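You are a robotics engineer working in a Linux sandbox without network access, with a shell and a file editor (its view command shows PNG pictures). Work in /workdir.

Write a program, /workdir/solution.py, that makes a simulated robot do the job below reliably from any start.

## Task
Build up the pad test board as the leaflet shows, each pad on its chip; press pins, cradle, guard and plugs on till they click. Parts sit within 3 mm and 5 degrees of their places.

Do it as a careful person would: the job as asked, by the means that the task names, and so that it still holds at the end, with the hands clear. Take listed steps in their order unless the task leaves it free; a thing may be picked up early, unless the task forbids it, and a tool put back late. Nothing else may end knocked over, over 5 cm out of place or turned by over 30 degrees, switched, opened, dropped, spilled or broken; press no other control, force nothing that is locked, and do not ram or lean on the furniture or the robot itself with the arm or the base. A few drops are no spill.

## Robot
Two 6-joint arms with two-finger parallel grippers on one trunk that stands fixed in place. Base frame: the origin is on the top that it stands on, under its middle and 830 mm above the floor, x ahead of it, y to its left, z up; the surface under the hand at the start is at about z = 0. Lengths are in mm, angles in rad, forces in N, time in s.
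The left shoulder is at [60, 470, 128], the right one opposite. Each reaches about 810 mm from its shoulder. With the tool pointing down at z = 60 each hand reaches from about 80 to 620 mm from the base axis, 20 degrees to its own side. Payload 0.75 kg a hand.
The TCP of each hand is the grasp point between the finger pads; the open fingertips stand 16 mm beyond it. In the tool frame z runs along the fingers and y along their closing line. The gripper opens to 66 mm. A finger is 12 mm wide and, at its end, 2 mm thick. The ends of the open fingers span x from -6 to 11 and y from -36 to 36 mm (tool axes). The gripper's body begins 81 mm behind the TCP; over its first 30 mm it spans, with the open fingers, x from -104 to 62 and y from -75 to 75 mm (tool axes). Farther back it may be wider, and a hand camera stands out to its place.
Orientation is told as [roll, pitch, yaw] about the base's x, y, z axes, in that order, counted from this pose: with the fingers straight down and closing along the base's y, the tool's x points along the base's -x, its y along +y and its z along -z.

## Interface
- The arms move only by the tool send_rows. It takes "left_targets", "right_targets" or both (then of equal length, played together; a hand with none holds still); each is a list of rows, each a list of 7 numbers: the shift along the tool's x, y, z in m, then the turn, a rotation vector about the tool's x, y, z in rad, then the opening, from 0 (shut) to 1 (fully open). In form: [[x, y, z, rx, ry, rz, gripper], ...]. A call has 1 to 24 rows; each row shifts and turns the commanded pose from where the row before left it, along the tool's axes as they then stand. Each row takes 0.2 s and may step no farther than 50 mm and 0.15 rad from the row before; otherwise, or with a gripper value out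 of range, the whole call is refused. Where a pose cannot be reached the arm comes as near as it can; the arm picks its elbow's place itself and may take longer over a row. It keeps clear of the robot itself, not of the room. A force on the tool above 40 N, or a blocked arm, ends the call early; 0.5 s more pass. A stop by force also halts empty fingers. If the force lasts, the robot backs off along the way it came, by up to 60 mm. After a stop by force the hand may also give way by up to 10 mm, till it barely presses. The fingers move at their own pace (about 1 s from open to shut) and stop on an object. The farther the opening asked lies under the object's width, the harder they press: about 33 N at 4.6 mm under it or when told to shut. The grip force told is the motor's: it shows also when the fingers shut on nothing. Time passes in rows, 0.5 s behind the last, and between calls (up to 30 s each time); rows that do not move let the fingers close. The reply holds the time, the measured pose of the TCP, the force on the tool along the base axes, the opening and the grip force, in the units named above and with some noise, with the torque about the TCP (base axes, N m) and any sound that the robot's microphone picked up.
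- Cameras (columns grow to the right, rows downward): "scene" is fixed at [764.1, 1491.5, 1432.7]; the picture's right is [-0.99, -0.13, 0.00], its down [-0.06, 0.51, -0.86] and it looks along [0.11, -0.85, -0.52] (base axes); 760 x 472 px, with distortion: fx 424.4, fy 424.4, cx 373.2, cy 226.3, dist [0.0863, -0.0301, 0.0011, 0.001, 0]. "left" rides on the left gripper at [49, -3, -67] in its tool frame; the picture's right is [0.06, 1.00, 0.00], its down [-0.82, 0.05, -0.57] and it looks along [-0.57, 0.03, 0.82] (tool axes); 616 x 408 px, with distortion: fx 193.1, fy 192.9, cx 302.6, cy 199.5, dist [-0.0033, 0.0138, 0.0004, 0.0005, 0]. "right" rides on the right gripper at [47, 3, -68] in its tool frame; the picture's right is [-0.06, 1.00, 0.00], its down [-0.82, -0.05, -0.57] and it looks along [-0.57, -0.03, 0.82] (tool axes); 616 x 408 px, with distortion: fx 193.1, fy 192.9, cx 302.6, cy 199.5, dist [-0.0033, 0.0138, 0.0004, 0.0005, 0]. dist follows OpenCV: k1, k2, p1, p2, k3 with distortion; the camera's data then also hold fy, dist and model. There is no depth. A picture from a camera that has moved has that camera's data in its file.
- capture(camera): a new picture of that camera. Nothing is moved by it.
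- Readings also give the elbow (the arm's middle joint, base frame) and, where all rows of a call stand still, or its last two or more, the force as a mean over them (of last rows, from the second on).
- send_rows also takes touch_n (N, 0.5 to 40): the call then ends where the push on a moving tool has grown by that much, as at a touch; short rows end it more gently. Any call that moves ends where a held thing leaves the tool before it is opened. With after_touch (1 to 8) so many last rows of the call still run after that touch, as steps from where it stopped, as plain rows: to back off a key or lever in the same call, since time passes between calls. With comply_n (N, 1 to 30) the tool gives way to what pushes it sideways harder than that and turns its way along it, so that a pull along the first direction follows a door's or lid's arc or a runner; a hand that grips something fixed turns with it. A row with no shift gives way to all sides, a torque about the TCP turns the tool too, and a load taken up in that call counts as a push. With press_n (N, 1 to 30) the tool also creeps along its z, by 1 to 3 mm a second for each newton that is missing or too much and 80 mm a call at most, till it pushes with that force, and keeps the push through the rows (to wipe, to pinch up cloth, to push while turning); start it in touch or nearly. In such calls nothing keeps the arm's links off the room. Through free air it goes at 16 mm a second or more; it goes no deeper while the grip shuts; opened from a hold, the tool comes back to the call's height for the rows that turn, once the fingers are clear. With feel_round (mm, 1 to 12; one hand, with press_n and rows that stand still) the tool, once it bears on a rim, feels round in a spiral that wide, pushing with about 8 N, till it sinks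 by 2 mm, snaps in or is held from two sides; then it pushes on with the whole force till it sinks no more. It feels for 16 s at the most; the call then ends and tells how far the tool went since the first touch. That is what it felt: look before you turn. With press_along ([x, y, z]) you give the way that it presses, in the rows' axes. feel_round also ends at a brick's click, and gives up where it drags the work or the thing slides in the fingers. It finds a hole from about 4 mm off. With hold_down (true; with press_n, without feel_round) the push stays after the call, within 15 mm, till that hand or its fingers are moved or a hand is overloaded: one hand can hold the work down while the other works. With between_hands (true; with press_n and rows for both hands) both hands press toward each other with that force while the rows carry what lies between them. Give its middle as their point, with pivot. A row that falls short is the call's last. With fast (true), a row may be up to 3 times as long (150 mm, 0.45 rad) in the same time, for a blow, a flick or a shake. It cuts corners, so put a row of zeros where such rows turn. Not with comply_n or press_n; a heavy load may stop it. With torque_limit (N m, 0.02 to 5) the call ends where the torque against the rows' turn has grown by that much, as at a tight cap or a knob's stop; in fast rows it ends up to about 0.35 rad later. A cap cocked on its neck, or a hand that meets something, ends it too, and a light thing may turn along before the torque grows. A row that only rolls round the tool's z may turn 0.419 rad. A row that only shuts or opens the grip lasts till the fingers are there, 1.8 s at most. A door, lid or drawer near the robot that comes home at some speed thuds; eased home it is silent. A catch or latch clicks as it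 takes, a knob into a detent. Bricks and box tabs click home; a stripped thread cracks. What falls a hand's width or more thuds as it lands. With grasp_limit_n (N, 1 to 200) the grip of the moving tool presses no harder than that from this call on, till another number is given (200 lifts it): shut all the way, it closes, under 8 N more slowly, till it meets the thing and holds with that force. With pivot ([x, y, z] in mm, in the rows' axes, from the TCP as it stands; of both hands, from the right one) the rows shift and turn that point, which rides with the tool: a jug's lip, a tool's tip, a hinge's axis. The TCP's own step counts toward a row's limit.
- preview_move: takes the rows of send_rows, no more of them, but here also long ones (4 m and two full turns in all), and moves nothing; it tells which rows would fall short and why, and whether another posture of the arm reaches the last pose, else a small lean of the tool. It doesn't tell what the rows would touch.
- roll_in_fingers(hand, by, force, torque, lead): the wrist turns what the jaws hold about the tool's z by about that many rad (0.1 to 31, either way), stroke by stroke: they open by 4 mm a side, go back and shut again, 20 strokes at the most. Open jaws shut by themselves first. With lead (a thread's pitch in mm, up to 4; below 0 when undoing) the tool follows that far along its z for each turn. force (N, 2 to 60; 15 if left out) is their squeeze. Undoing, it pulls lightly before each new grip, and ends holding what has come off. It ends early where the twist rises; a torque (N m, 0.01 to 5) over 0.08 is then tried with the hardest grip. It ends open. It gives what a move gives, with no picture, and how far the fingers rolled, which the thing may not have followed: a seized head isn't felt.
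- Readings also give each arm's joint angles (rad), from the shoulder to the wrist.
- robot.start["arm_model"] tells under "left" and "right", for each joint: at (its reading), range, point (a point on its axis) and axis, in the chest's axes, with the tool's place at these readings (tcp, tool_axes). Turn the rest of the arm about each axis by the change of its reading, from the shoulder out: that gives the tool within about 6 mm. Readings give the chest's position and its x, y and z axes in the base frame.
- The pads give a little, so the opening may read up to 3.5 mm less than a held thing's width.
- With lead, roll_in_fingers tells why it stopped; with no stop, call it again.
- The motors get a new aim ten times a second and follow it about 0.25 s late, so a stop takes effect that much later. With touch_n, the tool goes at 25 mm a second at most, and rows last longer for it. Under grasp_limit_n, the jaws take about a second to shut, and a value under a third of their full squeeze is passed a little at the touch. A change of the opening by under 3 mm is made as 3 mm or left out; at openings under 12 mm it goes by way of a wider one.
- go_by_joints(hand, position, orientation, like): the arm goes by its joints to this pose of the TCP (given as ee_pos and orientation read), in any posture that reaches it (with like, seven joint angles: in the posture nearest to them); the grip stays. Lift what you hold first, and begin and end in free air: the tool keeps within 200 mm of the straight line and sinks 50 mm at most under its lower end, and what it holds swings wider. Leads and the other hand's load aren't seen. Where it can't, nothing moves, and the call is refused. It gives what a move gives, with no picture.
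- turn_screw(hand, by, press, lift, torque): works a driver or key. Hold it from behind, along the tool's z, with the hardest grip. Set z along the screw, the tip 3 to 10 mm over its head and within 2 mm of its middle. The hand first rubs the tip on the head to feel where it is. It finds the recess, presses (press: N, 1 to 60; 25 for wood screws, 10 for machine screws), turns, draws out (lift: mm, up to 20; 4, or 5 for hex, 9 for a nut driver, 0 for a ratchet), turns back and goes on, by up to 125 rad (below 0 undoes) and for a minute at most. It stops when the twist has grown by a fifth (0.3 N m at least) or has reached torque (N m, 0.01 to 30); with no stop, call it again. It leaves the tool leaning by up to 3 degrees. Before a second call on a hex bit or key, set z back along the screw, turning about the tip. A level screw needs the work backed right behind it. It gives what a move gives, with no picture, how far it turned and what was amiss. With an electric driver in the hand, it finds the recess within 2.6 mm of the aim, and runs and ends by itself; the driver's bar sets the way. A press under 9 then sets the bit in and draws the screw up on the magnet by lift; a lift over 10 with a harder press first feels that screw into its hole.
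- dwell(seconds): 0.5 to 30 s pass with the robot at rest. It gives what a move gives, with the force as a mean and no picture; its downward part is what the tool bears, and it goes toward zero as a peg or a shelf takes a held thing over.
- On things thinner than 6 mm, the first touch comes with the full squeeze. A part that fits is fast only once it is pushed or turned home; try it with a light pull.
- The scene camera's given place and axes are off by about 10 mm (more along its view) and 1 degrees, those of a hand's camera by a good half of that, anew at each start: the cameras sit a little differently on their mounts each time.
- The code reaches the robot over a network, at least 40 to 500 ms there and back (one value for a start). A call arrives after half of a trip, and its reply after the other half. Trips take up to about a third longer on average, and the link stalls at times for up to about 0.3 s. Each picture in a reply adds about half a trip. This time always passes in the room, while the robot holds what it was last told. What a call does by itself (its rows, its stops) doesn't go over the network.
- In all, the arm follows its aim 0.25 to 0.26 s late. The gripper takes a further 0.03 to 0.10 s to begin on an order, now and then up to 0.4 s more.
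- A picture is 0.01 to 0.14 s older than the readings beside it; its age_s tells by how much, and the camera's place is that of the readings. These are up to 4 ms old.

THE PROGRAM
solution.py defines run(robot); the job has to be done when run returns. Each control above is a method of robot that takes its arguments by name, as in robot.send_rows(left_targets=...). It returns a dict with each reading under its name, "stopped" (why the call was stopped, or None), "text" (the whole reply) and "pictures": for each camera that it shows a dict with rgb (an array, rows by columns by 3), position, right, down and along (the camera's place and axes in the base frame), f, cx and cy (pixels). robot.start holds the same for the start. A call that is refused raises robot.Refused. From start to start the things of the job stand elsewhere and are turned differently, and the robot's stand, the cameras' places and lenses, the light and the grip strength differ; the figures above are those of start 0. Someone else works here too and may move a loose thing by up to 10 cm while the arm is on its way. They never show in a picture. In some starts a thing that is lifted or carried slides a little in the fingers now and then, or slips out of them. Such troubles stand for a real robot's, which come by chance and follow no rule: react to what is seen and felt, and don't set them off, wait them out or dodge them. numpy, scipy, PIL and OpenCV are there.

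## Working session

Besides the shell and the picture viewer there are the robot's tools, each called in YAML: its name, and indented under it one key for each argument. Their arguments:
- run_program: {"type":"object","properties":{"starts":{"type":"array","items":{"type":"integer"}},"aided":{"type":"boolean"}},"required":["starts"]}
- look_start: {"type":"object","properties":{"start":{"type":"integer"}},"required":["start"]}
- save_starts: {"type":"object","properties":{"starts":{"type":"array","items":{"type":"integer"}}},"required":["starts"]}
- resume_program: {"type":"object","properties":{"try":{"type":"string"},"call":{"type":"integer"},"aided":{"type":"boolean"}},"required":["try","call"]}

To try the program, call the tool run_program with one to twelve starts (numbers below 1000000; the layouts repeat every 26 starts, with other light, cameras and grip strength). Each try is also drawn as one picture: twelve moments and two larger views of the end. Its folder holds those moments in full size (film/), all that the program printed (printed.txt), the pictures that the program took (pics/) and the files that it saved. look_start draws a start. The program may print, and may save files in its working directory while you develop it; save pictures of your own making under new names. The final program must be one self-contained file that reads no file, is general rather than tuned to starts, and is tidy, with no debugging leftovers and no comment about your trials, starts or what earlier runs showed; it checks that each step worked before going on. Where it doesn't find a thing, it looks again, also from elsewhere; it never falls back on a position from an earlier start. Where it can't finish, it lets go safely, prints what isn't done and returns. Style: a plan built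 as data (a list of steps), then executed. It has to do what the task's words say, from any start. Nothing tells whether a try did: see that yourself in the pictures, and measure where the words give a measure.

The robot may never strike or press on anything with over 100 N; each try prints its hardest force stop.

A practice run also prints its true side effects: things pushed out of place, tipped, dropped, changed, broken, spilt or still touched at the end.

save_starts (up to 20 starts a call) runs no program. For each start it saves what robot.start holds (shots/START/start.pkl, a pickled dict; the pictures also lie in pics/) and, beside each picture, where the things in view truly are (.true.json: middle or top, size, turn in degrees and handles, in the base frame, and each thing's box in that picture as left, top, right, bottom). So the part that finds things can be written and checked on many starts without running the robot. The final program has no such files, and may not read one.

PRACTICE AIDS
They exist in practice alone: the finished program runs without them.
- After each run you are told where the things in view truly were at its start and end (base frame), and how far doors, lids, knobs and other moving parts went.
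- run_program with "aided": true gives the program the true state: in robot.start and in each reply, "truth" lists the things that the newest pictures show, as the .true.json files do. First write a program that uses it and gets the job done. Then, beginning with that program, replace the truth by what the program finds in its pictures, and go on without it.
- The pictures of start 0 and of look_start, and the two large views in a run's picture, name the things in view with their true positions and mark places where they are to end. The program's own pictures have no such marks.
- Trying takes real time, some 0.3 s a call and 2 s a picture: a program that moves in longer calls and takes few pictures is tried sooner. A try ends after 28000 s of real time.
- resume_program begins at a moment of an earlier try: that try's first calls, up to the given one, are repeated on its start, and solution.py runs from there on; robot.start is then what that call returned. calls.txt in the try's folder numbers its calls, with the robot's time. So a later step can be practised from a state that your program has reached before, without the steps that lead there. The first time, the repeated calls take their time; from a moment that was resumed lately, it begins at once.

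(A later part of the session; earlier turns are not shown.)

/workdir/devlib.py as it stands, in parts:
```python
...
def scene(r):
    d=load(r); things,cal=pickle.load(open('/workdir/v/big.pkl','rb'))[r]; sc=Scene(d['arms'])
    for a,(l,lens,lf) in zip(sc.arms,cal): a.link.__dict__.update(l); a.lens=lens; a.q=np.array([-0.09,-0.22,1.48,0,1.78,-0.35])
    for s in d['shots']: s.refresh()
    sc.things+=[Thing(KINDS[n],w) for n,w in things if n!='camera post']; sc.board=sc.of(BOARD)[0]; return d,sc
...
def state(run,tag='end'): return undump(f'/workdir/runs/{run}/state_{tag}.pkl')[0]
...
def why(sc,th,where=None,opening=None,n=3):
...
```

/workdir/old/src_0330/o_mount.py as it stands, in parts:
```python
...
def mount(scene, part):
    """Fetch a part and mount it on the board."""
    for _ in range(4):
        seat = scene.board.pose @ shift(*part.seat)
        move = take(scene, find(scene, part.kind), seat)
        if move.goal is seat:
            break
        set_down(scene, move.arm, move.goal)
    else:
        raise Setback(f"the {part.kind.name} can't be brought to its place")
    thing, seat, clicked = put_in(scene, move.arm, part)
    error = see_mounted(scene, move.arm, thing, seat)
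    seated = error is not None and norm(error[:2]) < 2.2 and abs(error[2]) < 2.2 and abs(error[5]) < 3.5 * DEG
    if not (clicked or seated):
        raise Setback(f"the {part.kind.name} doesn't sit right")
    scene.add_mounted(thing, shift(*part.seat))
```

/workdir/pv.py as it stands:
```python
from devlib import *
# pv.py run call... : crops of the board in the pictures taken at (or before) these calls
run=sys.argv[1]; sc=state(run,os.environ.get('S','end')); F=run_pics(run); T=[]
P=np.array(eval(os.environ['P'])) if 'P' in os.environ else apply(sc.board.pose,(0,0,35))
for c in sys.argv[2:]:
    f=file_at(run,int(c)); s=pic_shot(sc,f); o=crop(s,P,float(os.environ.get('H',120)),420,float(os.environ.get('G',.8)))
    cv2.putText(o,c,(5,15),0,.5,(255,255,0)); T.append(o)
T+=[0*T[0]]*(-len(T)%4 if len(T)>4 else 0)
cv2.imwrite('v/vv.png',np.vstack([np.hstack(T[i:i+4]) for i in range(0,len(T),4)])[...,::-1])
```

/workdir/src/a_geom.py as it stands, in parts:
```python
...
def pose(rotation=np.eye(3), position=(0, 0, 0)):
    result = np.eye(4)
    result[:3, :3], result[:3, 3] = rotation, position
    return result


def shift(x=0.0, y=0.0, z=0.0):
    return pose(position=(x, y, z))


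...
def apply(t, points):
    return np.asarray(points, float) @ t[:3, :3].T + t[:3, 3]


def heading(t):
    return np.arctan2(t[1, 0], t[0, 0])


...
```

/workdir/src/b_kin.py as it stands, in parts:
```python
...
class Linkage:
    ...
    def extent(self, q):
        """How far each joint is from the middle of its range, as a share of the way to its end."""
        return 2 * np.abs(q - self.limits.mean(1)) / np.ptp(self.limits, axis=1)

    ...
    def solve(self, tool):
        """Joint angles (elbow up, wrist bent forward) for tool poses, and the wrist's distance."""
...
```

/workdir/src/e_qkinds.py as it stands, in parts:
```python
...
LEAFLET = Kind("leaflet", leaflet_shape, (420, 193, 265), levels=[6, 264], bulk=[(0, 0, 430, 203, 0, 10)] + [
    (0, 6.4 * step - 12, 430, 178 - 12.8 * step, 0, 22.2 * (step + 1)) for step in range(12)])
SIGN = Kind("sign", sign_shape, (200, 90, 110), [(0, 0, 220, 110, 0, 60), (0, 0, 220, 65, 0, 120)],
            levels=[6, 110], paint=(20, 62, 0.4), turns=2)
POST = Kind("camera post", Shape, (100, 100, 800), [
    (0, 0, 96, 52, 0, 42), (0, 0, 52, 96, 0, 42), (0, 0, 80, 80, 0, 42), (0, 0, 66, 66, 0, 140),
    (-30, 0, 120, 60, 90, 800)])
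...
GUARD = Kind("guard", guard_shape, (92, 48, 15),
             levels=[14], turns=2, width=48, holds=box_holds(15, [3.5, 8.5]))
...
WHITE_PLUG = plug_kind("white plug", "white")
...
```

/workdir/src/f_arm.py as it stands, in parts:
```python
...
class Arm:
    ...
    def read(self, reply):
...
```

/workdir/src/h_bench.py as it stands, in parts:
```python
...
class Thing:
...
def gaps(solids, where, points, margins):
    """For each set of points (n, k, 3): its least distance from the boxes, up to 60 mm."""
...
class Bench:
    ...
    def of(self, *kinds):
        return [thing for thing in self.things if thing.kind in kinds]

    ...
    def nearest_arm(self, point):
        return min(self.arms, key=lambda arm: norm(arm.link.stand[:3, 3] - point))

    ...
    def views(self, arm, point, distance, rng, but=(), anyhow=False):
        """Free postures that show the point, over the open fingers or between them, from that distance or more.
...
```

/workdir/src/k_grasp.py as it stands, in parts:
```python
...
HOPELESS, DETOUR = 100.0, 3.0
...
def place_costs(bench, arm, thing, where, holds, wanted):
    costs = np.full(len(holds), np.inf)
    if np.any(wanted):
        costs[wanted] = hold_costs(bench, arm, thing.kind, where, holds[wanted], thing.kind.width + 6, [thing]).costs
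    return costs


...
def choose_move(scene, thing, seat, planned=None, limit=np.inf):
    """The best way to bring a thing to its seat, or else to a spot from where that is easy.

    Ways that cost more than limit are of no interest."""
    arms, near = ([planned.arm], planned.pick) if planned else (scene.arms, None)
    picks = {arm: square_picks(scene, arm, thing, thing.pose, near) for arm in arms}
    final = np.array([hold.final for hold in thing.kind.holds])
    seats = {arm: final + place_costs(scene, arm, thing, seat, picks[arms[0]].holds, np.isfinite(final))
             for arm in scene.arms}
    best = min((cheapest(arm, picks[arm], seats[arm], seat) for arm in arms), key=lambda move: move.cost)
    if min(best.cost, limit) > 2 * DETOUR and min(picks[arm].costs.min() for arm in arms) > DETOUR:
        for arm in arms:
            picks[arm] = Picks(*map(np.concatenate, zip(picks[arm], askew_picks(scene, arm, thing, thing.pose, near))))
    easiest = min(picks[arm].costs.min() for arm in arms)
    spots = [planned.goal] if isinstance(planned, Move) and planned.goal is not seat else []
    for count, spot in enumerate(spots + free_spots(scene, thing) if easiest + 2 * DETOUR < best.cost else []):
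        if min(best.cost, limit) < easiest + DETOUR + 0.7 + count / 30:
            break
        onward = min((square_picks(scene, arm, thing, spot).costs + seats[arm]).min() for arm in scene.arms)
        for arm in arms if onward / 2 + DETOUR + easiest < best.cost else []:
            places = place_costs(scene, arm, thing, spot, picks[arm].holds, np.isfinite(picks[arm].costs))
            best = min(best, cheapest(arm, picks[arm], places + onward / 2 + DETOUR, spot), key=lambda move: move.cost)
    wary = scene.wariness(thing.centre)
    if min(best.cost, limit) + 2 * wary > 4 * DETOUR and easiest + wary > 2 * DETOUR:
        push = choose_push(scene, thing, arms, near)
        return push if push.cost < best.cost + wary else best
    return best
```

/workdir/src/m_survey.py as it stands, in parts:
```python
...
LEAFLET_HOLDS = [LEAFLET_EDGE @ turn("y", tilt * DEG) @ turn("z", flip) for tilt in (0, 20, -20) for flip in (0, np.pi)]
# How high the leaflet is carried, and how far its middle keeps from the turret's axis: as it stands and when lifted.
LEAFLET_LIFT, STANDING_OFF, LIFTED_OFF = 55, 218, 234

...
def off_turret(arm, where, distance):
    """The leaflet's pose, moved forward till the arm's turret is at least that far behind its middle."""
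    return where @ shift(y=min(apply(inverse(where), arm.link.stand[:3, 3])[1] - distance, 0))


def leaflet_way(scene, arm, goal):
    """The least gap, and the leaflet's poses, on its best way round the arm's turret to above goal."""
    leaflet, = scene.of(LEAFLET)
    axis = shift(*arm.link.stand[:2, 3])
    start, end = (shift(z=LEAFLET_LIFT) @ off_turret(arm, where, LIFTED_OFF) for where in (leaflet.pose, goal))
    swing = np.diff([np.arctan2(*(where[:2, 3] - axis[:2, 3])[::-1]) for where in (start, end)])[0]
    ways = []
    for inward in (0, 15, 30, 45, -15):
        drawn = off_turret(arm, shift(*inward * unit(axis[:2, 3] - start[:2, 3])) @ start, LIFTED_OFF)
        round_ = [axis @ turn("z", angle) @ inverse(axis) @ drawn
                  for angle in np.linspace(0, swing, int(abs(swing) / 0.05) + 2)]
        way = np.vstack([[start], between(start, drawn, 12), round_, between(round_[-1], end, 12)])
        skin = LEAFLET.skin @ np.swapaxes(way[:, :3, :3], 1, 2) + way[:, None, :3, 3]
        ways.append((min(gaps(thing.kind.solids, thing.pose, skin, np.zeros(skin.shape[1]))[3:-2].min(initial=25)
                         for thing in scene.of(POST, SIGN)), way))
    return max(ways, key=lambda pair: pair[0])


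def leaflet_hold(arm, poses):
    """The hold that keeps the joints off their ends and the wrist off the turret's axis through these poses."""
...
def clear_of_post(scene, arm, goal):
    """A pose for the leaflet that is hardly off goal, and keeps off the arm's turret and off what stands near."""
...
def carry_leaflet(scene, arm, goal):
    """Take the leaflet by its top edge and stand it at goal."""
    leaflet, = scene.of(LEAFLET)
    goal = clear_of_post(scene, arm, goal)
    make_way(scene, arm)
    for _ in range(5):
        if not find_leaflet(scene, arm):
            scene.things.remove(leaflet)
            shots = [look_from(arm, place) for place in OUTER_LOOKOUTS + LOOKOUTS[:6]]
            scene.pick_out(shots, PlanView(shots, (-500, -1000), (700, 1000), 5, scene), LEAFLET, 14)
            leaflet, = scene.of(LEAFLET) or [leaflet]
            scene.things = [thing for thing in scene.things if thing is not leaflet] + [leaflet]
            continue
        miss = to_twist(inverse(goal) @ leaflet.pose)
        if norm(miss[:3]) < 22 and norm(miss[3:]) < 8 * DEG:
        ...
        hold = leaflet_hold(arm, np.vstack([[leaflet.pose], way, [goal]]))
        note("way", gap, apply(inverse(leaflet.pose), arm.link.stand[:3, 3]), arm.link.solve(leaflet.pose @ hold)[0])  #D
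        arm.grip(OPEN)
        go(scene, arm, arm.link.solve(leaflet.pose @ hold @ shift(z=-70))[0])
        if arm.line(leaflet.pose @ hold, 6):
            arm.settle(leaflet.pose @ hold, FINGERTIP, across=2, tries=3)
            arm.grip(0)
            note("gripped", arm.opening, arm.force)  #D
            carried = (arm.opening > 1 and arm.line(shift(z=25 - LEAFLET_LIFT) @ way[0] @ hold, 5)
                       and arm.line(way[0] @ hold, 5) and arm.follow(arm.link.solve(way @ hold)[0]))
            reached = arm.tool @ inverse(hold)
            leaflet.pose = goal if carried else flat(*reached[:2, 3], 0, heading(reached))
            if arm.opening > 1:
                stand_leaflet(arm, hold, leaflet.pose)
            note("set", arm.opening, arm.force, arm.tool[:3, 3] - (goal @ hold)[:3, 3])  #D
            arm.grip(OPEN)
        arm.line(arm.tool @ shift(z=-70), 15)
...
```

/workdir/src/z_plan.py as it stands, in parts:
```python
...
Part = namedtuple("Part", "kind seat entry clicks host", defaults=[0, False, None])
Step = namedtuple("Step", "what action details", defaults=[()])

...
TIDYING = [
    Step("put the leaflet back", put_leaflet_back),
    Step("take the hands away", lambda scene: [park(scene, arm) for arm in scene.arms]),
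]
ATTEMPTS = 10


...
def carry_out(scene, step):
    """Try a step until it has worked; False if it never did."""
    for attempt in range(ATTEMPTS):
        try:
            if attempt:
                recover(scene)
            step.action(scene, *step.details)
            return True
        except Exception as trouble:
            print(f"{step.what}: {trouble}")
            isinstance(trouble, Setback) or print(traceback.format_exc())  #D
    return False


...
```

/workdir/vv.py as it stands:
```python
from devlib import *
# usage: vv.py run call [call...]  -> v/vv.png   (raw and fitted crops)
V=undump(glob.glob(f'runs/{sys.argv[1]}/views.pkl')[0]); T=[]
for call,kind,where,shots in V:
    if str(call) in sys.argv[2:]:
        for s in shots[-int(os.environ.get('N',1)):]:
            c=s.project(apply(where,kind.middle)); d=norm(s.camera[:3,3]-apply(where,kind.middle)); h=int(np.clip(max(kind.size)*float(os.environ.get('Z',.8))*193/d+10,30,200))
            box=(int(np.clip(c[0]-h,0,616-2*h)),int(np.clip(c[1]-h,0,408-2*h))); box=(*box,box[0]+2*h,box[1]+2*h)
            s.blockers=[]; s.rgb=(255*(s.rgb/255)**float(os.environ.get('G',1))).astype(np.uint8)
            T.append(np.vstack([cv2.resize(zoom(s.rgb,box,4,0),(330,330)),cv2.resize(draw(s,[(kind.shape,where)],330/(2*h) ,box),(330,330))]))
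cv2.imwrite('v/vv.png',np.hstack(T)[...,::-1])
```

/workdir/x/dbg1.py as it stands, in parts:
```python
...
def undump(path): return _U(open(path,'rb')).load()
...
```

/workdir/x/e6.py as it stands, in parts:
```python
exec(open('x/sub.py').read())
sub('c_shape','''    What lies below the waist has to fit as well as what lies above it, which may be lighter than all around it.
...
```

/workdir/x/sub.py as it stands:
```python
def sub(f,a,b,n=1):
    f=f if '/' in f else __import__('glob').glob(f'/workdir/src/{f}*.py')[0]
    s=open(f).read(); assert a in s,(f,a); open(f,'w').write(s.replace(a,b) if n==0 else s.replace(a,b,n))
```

View /workdir/v/vv.png

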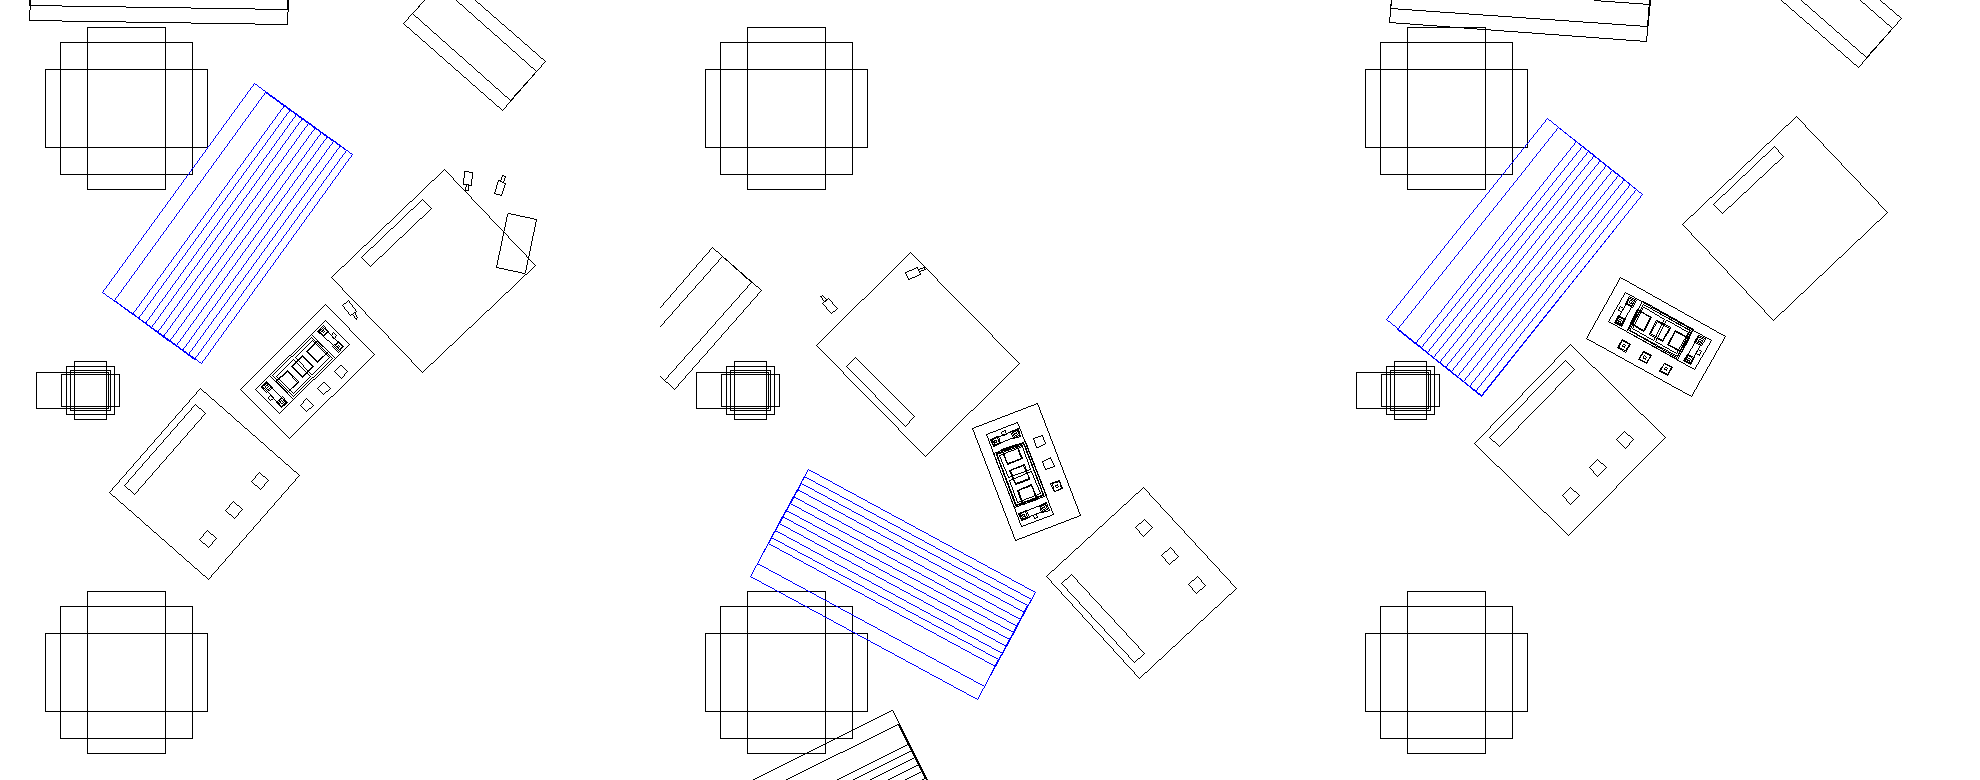

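View /workdir/runs/066_start2754/film.png

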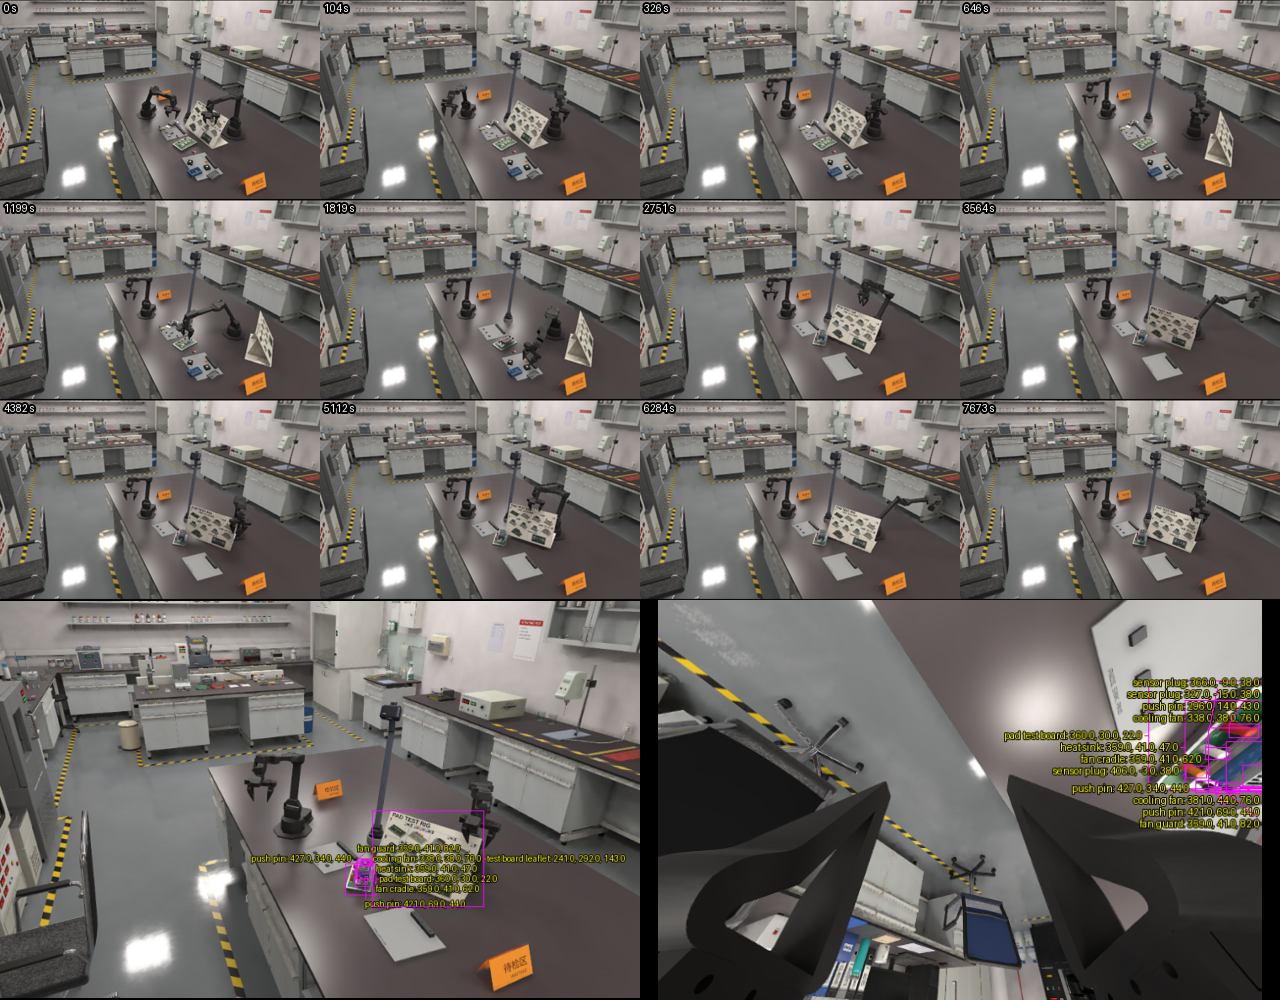

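```bash
cd /workdir && S=14 P="(730,260,10)" H=130 python pv.py 066_start2655 1083 1106 1129 1156; cp v/vv.png v/a.png; python vv.py 066_start2655 1090 1106 1129; python - <<'E'
from devlib import *
a=cv2.imread('v/a.png'); b=cv2.imread('v/vv.png'); b=cv2.resize(b,None,fx=.8,fy=.8); b=np.pad(b,((0,0),(0,a.shape[1]-b.shape[1]),(0,0))); cv2.imwrite('v/vv.png',np.vstack([a,b]))
V=undump('runs/066_start2655/views.pkl')
for c,k,w,s in V:
    if k is GUARD: print(c,apply(w,k.middle).round(1),round(np.degrees(heading(w))),w[:3,2].round(2))
sc=state('066_start2738','16'); seat=sc.board.pose@shift(0,-39,21.7); th=sc.of(WHITE_PLUG)[0]
final=np.array([h.final for h in th.kind.holds]); H=np.array([h.pose for h in th.kind.holds])
for arm in sc.arms:
    c=place_costs(sc,arm,th,seat,H,np.isfinite(final)); print(arm.name,[(round(np.degrees(np.arccos(-h[2,2]))),round(x,1)) for h,x in zip(H,c) if np.isfinite(x)],len(arm.failures),len(sc.snags))
why(sc,Thing(WHITE_PLUG,seat),opening=18.6,n=2)
E
grep -n "^#11[0-3]" runs/066_start2655/trace.txt | cut -c1-150
```

```text
1083 [705.8 232.9  15.7] 48 [ 0.17 -0.19  0.97]
1090 [775.  284.4   7.6] 62 [-0. -0.  1.]
1099 [774.  284.5   7.9] 62 [ 0.01 -0.    1.  ]
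1106 [775.6 284.2   6.9] 63 [ 0.01 -0.01  1.  ]
1129 [788.9 274.8   7.2] 47 [-0.01  0.02  1.  ]
left [] 0 0
right [(0, np.float64(0.4)), (30, np.float64(5.9)), (40, np.float64(6.0)), (45, np.float64(10.5)), (50, np.float64(12.4))] 0 0
   left hold [14 68] lean 59 [('ground', -1.0), ('cradle', -0.5), ('guard', 2.2)]
   left hold [13 33] lean 59 [('cradle', -3.1), ('guard', -1.3), ('heat sink', 1.7)]
   right hold [ 0 54] lean 0 [('guard', 5.6), ('cradle', 7.2), ('board', 8.0)]
   right hold [ 0 55] lean 0 [('guard', 4.3), ('cradle', 4.9), ('board', 7.9)]
357:#1108 settle [-0.91 1.58 22] [-0.34 -0.45 0.08] [1.75 18 -2.4 -1.4 1.96 2.1] [-26 4 1.1]
358:#1109 settle [0.02 -0.42 7.89] [0.19 -0.57 -0.18] [2.29 21 9.67 2.26 -7.65 -6.79] [-2.5 0.3 4.2]
359:#1110 settle [1.18 -0.47 6.71] [0.12 0.65 0.02] [1.27 15 4.3 -0.48 -0.43 0.17] [9.4 -1.6 2.9]
360:#1111 settle [-0.64 -0.4 0.48] [0.1 -0.04 0.04] [0.94 25 3.76 -4.6 -3.53 5.31] [-8.5 2.4 3.6]
361:#1131 settle [-0.5 -0.51 22] [-0.14 -0.54 -0.19] [-1.75 19 -2.24 1.4 1.96 -2.1] [-28 13 0.8]
362:#1132 settle [0.5 -0.86 11] [0.07 0.17 0.27] [-2.17 16 -2.96 -0.73 4.36 2.16] [13 -6.9 2.1]
363:#1133 settle [0.53 2.1 4.05] [-0.11 0.09 -0.36] [0.25 28 -7.2 3.68 6.95 -3.19] [-16 7.1 2.8]
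364:#1134 settle [-0.57 0.81 -2.42] [-0.45 -0.41 0.05] [3.01 26 -3.9 -2.22 2.02 6.74] [-26 12 2.3]
365:#1135 settle [0.07 0.42 -0.61] [-0.49 -0.25 -0.05] [2.4 12 0.16 -0.45 0.42 6.82] [-19 11 0.5]
```

View /workdir/v/vv.png

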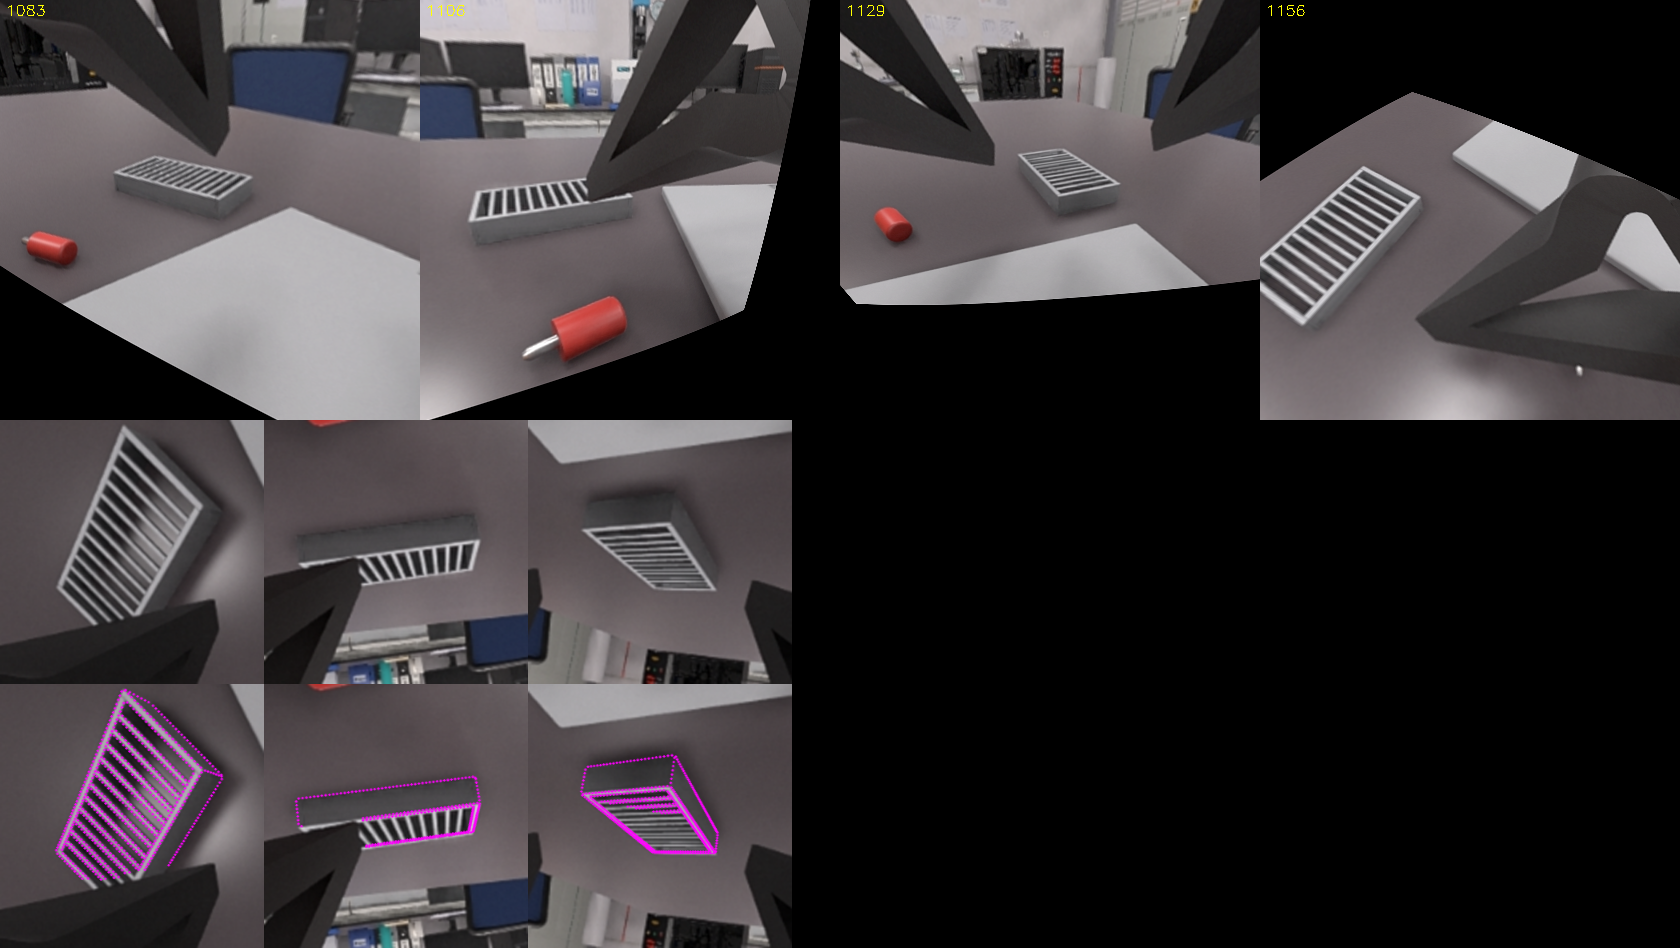

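```bash
cd /workdir && python - <<'E'
exec(open('x/sub.py').read())
sub('m_survey','''# How high the leaflet is carried, and how far its middle keeps from the turret's axis: as it stands and when lifted.
LEAFLET_LIFT, STANDING_OFF, LIFTED_OFF = 55, 218, 234''','''# How high the leaflet may be carried, and how far its middle keeps from the turret's axis: standing and lifted.
LEAFLET_LIFTS, STANDING_OFF, LIFTED_OFF = (55, 85, 115), 218, 234''')
sub('m_survey','''    start, end = (shift(z=LEAFLET_LIFT) @ off_turret(arm, where, LIFTED_OFF) for where in (leaflet.pose, goal))
    swing = np.diff([np.arctan2(*(where[:2, 3] - axis[:2, 3])[::-1]) for where in (start, end)])[0]
    ways = []
    for inward in (0, 15, 30, 45, -15):
        drawn''','''    ways = []
    for lift, inward in itertools.product(LEAFLET_LIFTS, (0, 15, 30, 45, -15, 100)):
        start, end = (shift(z=lift) @ off_turret(arm, where, LIFTED_OFF) for where in (leaflet.pose, goal))
        swing = np.diff([np.arctan2(*(where[:2, 3] - axis[:2, 3])[::-1]) for where in (start, end)])[0]
        drawn''')
sub('m_survey','''                         for thing in scene.of(POST, SIGN)), way))
    return max(ways, key=lambda pair: pair[0])''','''                         for thing in scene.of(POST, SIGN) + scene.mounted), way))
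    return max(ways, key=lambda pair: pair[0] - 0.05 * pair[1][0, 2, 3])''')
sub('m_survey','''shift(z=25 - LEAFLET_LIFT) @ way[0]''','''shift(z=25 - way[0, 2, 3]) @ way[0]''')
sub('m_survey','''    for _ in range(5):
        if not find_leaflet''','''    for _ in range(4):
        if not find_leaflet''')
sub('k_grasp','''    easiest = min(picks[arm].costs.min() for arm in arms)
''','''    easiest, direct = min(picks[arm].costs.min() for arm in arms), best.cost
''')
sub('k_grasp','''        for arm in arms if onward / 2 + DETOUR + easiest < best.cost else []:''','''        for arm in arms if onward / 2 + DETOUR + easiest < best.cost and onward < direct - DETOUR else []:''')
sub('z_plan','''Step = namedtuple("Step", "what action details", defaults=[()])''','''Step = namedtuple("Step", "what action details attempts", defaults=[(), 10])''')
sub('z_plan','''ATTEMPTS = 10
''','')
sub('z_plan','range(ATTEMPTS)','range(step.attempts)')
sub('z_plan','''Step("put the leaflet back", put_leaflet_back),''','''Step("put the leaflet back", put_leaflet_back, attempts=3),''')
E
cat > p14.py <<'E'
from devlib import *
for f in sorted(glob.glob('runs/0[56]*/state_17.pkl')):
    run=f.split('/')[1]
    try: sc=state(run,'17')
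    except Exception as e: continue
    if sc.leaflet_home is None or len(sc.mounted)<13: continue
    arm=sc.nearest_arm(sc.leaflet_home[:3,3]); goal=clear_of_post(sc,arm,sc.leaflet_home); t=time.time()
    gap,way=leaflet_way(sc,arm,goal); t=time.time()-t; lf,=sc.of(LEAFLET); hold=leaflet_hold(arm,np.vstack([[lf.pose],way,[goal]])); q=arm.link.solve(way@hold)[0]
    m=sc.mounted; sc.mounted=[]; g0,w0=leaflet_way(sc,arm,goal); skin=LEAFLET.skin@np.swapaxes(w0[:,:3,:3],1,2)+w0[:,None,:3,3]
    old=min(gaps(x.kind.solids,x.pose,skin,np.zeros(skin.shape[1])).min() for x in m)
    print(run,int(run[-4:])%26,'gap %.0f lift %.0f n %d ext %.2f step %.2f  old gap to parts %.0f  %.1fs'%(gap,way[0,2,3],len(way),arm.told.extent(q).max(),np.abs(np.diff(q,axis=0)).max(),old,t),flush=True)
sc=state('066_start2738','16'); seat=sc.board.pose@shift(0,-39,21.7); th=sc.of(WHITE_PLUG)[0]
t=time.time(); m=choose_move(sc,th,seat); print(m.cost,m.arm.name,m.goal is seat,time.time()-t)
sc=state('066_start2738','end'); th=sc.of(WHITE_PLUG)[0]; sc.things=[t for t in sc.things if t.kind is not LEAFLET]; seat=sc.board.pose@shift(0,-39,21.7)
t=time.time(); m=choose_move(sc,th,seat); print(m.cost,m.arm.name,m.goal is seat,np.degrees(np.arccos(-m.hold[2,2])),time.time()-t)
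E
python p14.py; awk '/== \[16\]/,/== \[17\]/' runs/*start2608/printed.txt | grep "move\|then\|pushed\|: " | cut -c1-150
```

```text
  #1373 move white plug Move left 5.66 True
  #1381 then Move 5.66 True
  #1420 TEXT left heard: snap
  #1420 pushed -0.08 1 [10 -9.3 15] [-0.26 -0.35 -0.08]
Traceback (most recent call last):
  File "/workdir/p14.py", line 11, in <module>
    print(run,int(run[-4:])%26,'gap %.0f lift %.0f n %d ext %.2f step %.2f  old gap to parts %.0f  %.1fs'%(gap,way[0,2,3],len(way),arm.told.extent(q).max(),np.abs(np.diff(q,axis=0)).max(),old,t),flush=True)
              ~~~^^^^^^^^^^
ValueError: invalid literal for int() with base 10: 'rt20'
```

```bash
cd /workdir && for r in 2730:5 2738:4 2754:4 2752:6; do s=${r%:*}; k=${r#*:}; echo "#### $s"; awk "/== \[$k\]/,/== \[$((k+1))\]/" runs/066_start$s/printed.txt | grep -v "taken\|board\| then " | cut -c1-140; done
```

```text
#### 2730
== [5] lay the yellow pad on its chip call 461 t=916
  #463 move yellow pad Move right 1.98 True
  #471 approach yellow pad [0.89]
  #486 at 0.29 [-0.4 -0.68 -0.08] 32.83 36 [3.3 -0.1 4.2]
  #487 shut 23.10
  #492 held 0.84 0.95 63 [1.89 -0.08 0.43 -0.11 -0.06 -0.01] [4.81 -0.35 -1.04 -0.05 -1.74 -0.6]
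  #495 held 0.89 0.92 130 [2.63 -0.22 0.05 -0.18 -0.53 -0.01] [5.29 -0.37 -1.26 -0.14 -1.92 -0.63]
  #498 over [0.04 -0.44 0.97]
  #512 over [0.74 1.12 2.82]
  #512 in [0 0] 0 [0.74 1.12 4.12]
  #522 mounted 0.72 1.00 209 [1.48 1.69 0.02 -0 -0.01 0.43]
lay the yellow pad on its chip: the yellow pad doesn't sit right
  #525 move yellow pad Move right 1.81 True
  #533 approach yellow pad [0.57]
  #537 at -0.29 [-0.66 0.28 -0.01] 25.80 36 [2.9 2.5 4.9]
  #538 shut 25.80
lay the yellow pad on its chip: the yellow pad isn't between the fingers
  #563 yellow pad [0.38 0.35 0.18 0.13 0.08]
  #572  closer [482 11 29] 0.39
  #578  closer [459 2.09 30] 0.45
  #587  closer [412 -12 30] 0.20
  #593  closer [388 -72 17] 0.13
  #595 move yellow pad Move right 2.39 True
  #603 approach yellow pad [0.47]
  #609 at -0.29 [0.33 -0.42 0.16] 25.72 36 [-14 -19 1.1]
  #610 shut 23.50
  #615 held 0.87 0.93 78 [-0.04 0.23 -0.17 -0.02 0.96 -0.04] [-1.45 0.14 0.86 0.05 2.5 0.25]
  #618 held 0.84 0.88 156 [-0.42 0.22 0.08 -0.04 1.47 -0.05] [-1.36 0.24 0.76 -0.02 2.63 0.09]
  #621 over [-0.52 0.27 -0.44]
  #633 over [0.12 -0.11 -0.23]
  #633 in [0 0] 0 [0.12 -0.11 1.07]
  #642 mounted 0.66 1.00 234 [-0.39 -0.51 0.03 0 -0.01 0.2]
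  #642 ok 196s cpu 9s 332MB
== [6] set the heat sink on the pads call 642 t=1206
#### 2738
== [4] lay the pink pad on its chip call 421 t=839
  #423 move pink pad Move right 1.53 True
  #431 approach pink pad [0.88]
  #443 at -0.15 [-0.1 -0.15 0.12] 22.16 36 [0.9 1.3 -0.1]
  #444 shut 23.10
  #450 held 0.80 0.79 88 [-0.75 0.02 0.77 -0.08 0.05 -0.38] [-0.82 0.12 1.26 0.31 1.08 -0.45]
  #453 held 0.66 0.63 188 [-0.68 0.12 2.01 0.26 0.07 -0.36] [-0.74 0.12 2.41 0.73 0.62 -0.59]
  #455 over [0.3 -0.29 0.77]
  #469 over [1.28 0.07 1.7]
  #469 in [0 0] 0 [1.28 0.07 3]
  #479 mounted 0.66 1.00 273 [-1.36 5.17 0.03 -0 -0 -1.08]
lay the pink pad on its chip: the pink pad doesn't sit right
  #483 move pink pad Move right 1.12 True
  #491 approach pink pad [0.59]
  #498 at -0.29 [0.18 0.19 0.26] 7.37 36 [-7.5 -6.6 1.4]
  #499 shut 23.20
  #504 held 0.70 0.73 86 [-0.34 -0.01 -0.39 0.77 -0.09 -1.7] [-1.68 -0.16 1.71 1.93 2.56 -1.81]
  #507 held 0.75 0.80 174 [-0.32 -0.08 -0.45 1.14 0.06 -2.07] [-1.73 -0.17 1.77 2.49 2.64 -1.86]
  #516 over [-0.05 -0.51 0.59]
  #529 over [0.18 0.15 0.77]
  #529 in [0 0] 0 [0.18 0.15 2.07]
  #538 mounted 0.50 1.00 213 [-0.26 -0.56 0 0 -0.01 3.25]
  #538 ok 115s cpu 3s 333MB
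== [5] lay the yellow pad on its chip call 538 t=989
#### 2754
== [4] lay the pink pad on its chip call 448 t=1019
  #450 move pink pad Move left 1.23 True
  #458 approach pink pad [0.77]
  #472 at -0.61 [0.63 -0.05 0.45] 17.23 36 [-6.6 13 -4.4]
  #473 shut 23.20
  #478 held 0.64 0.75 83 [0.63 0.05 0.68 -0.27 0.63 0.11] [-0.66 0.09 1.98 -0.58 2.77 0.51]
  #481 held 0.68 0.75 162 [0.57 0.19 0.74 -0.42 1.17 0.18] [-0.82 0.12 2.09 -0.59 2.97 0.44]
  #485 over [-0.52 -0.57 -0.95]
  #499 over [-0.96 -0.68 0.32]
  #499 in [0 0] 0 [-0.96 -0.68 1.62]
  #508 mounted 0.55 1.00 263 [-0.36 2.68 0.01 -0 -0 0.12]
lay the pink pad on its chip: the pink pad doesn't sit right
  #512 move pink pad Move left 0.28 True
  #520 approach pink pad [0.54]
  #531 at -0.09 [0.53 -0.13 0.05] 3.97 36 [7.2 -6.5 -1.3]
  #532 shut 23.20
  #537 held 0.71 0.76 90 [0.84 0.42 -3.21 -0.12 0.75 -0.15] [-0.89 -0.04 -0.47 -0.22 4.87 -0.01]
  #540 held 0.73 0.74 178 [1.05 0.61 -3.67 -0.22 0.78 -0.14] [-0.82 0 -0.64 -0.3 4.86 0.18]
  #543 over [-0.77 0.26 -0.32]
  #553 over [-0.23 0.13 -0.6]
  #553 in [0 0] 0 [-0.23 0.13 0.7]
  #562 mounted 0.47 1.00 218 [-1.86 -1.17 -0.01 0 -0 -0.41]
lay the pink pad on its chip: the pink pad doesn't sit right
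  #564 move pink pad Move left 0.19 True
  #572 approach pink pad [0.53]
  #579 at 0.45 [-0.35 0.07 -0.41] 6.72 36 [8.6 -9.4 1.7]
  #580 shut 23.20
  #585 held 0.57 0.72 90 [-1.4 -0.03 -1.37 0.1 0.39 -0.31] [-0.41 -0.1 -2 0.16 6.67 -0.48]
  #588 held 0.52 0.68 180 [-1.12 0.22 -1.92 0.22 0.19 -0.48] [-0.53 -0.11 -1.75 0.25 7.56 -0.89]
  #592 over [0.55 -0.27 0.91]
  #598 over [0.11 0.16 0.16]
  #598 in [0 0] 0 [0.11 0.16 1.46]
  #607 mounted 0.59 1.00 213 [1.38 -0.88 0 0 -0.01 0.64]
  #607 ok 163s cpu 4s 335MB
== [5] lay the yellow pad on its chip call 607 t=1250
#### 2752
== [6] set the heat sink on the pads call 647 t=1513
  #649 move heat sink Move left 0.20 True
  #657 approach heat sink [0.61]
  #662 at -0.55 [0.22 0.71 0.59] 7.58 62 [-0.8 0.5 4.3]
  #663 shut 49.60
  #668 held 0.70 0.70 674 [0.73 -0.05 -0.41 -0.47 0.35 -0.03] [0.75 -0.05 -0.41 -0.48 0.36 -0.03]
  #671 held 0.70 0.70 1348 [0.75 -0.07 -0.38 -0.52 0.38 -0.03] [0.74 -0.08 -0.38 -0.53 0.39 -0.02]
  #675 over [0.2 -0.66 -0.39]
  #686 over [-0.01 0.04 -0.02]
  #689 in [0 0] 12.99 [0.15 -0.4 13]
  #695 held 0.69 0.69 670 [0.03 0.03 -0.45 -0.25 2.35 0.01] [0.08 -0 -0.41 -0.32 2.45 0.02]
  #698 held 0.69 0.69 1338 [0.08 0 -0.38 -0.3 2.43 0.02] [0.3 -0.03 -0.41 -0.38 2.56 0.04]
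  #702 over [-0.4 0.3 -0]
  #707 over [-0.03 0.04 0.38]
  #716 in [0 0] -0.43 [0.18 0.04 -0.43]
  #725 mounted 0.49 1.00 1544 [1.46 -0.23 2.71 1.02 -0.59 -0.45]
set the heat sink on the pads: the heat sink doesn't sit right
  #727 move heat sink Move left 0.00 True
  #735 approach heat sink [0.39]
  #741 approach heat sink [0.47]
  #741   refit 0.59 [-0.88 0.52 0.85]
  #752 at -0.47 [0.62 -0.51 0.43] 5.34 62 [-7.7 10 0.1]
  #753 shut 50.30
  #758 held 0.68 0.68 663 [0.34 -0.76 -1.29 -4.12 -0.23 0.29] [0.32 -0.86 -1.26 -4.34 -0.22 0.29]
  #761 held 0.68 0.68 1318 [0.24 -0.98 -1.14 -4.58 -0.18 0.29] [0.24 -1.01 -1.13 -4.66 -0.17 0.29]
  #763 over [0.46 0.28 0.99]
  #770 over [-0.23 0.21 0.34]
  #779 in [0 0] -0.52 [-0.36 0.19 -0.52]
  #788 mounted 0.49 1.00 1569 [0.88 -0.2 1.62 1.06 -0.93 -0.49]
  #788 ok 168s cpu 10s 305MB
== [7] press the first pin in call 788 t=1735
```

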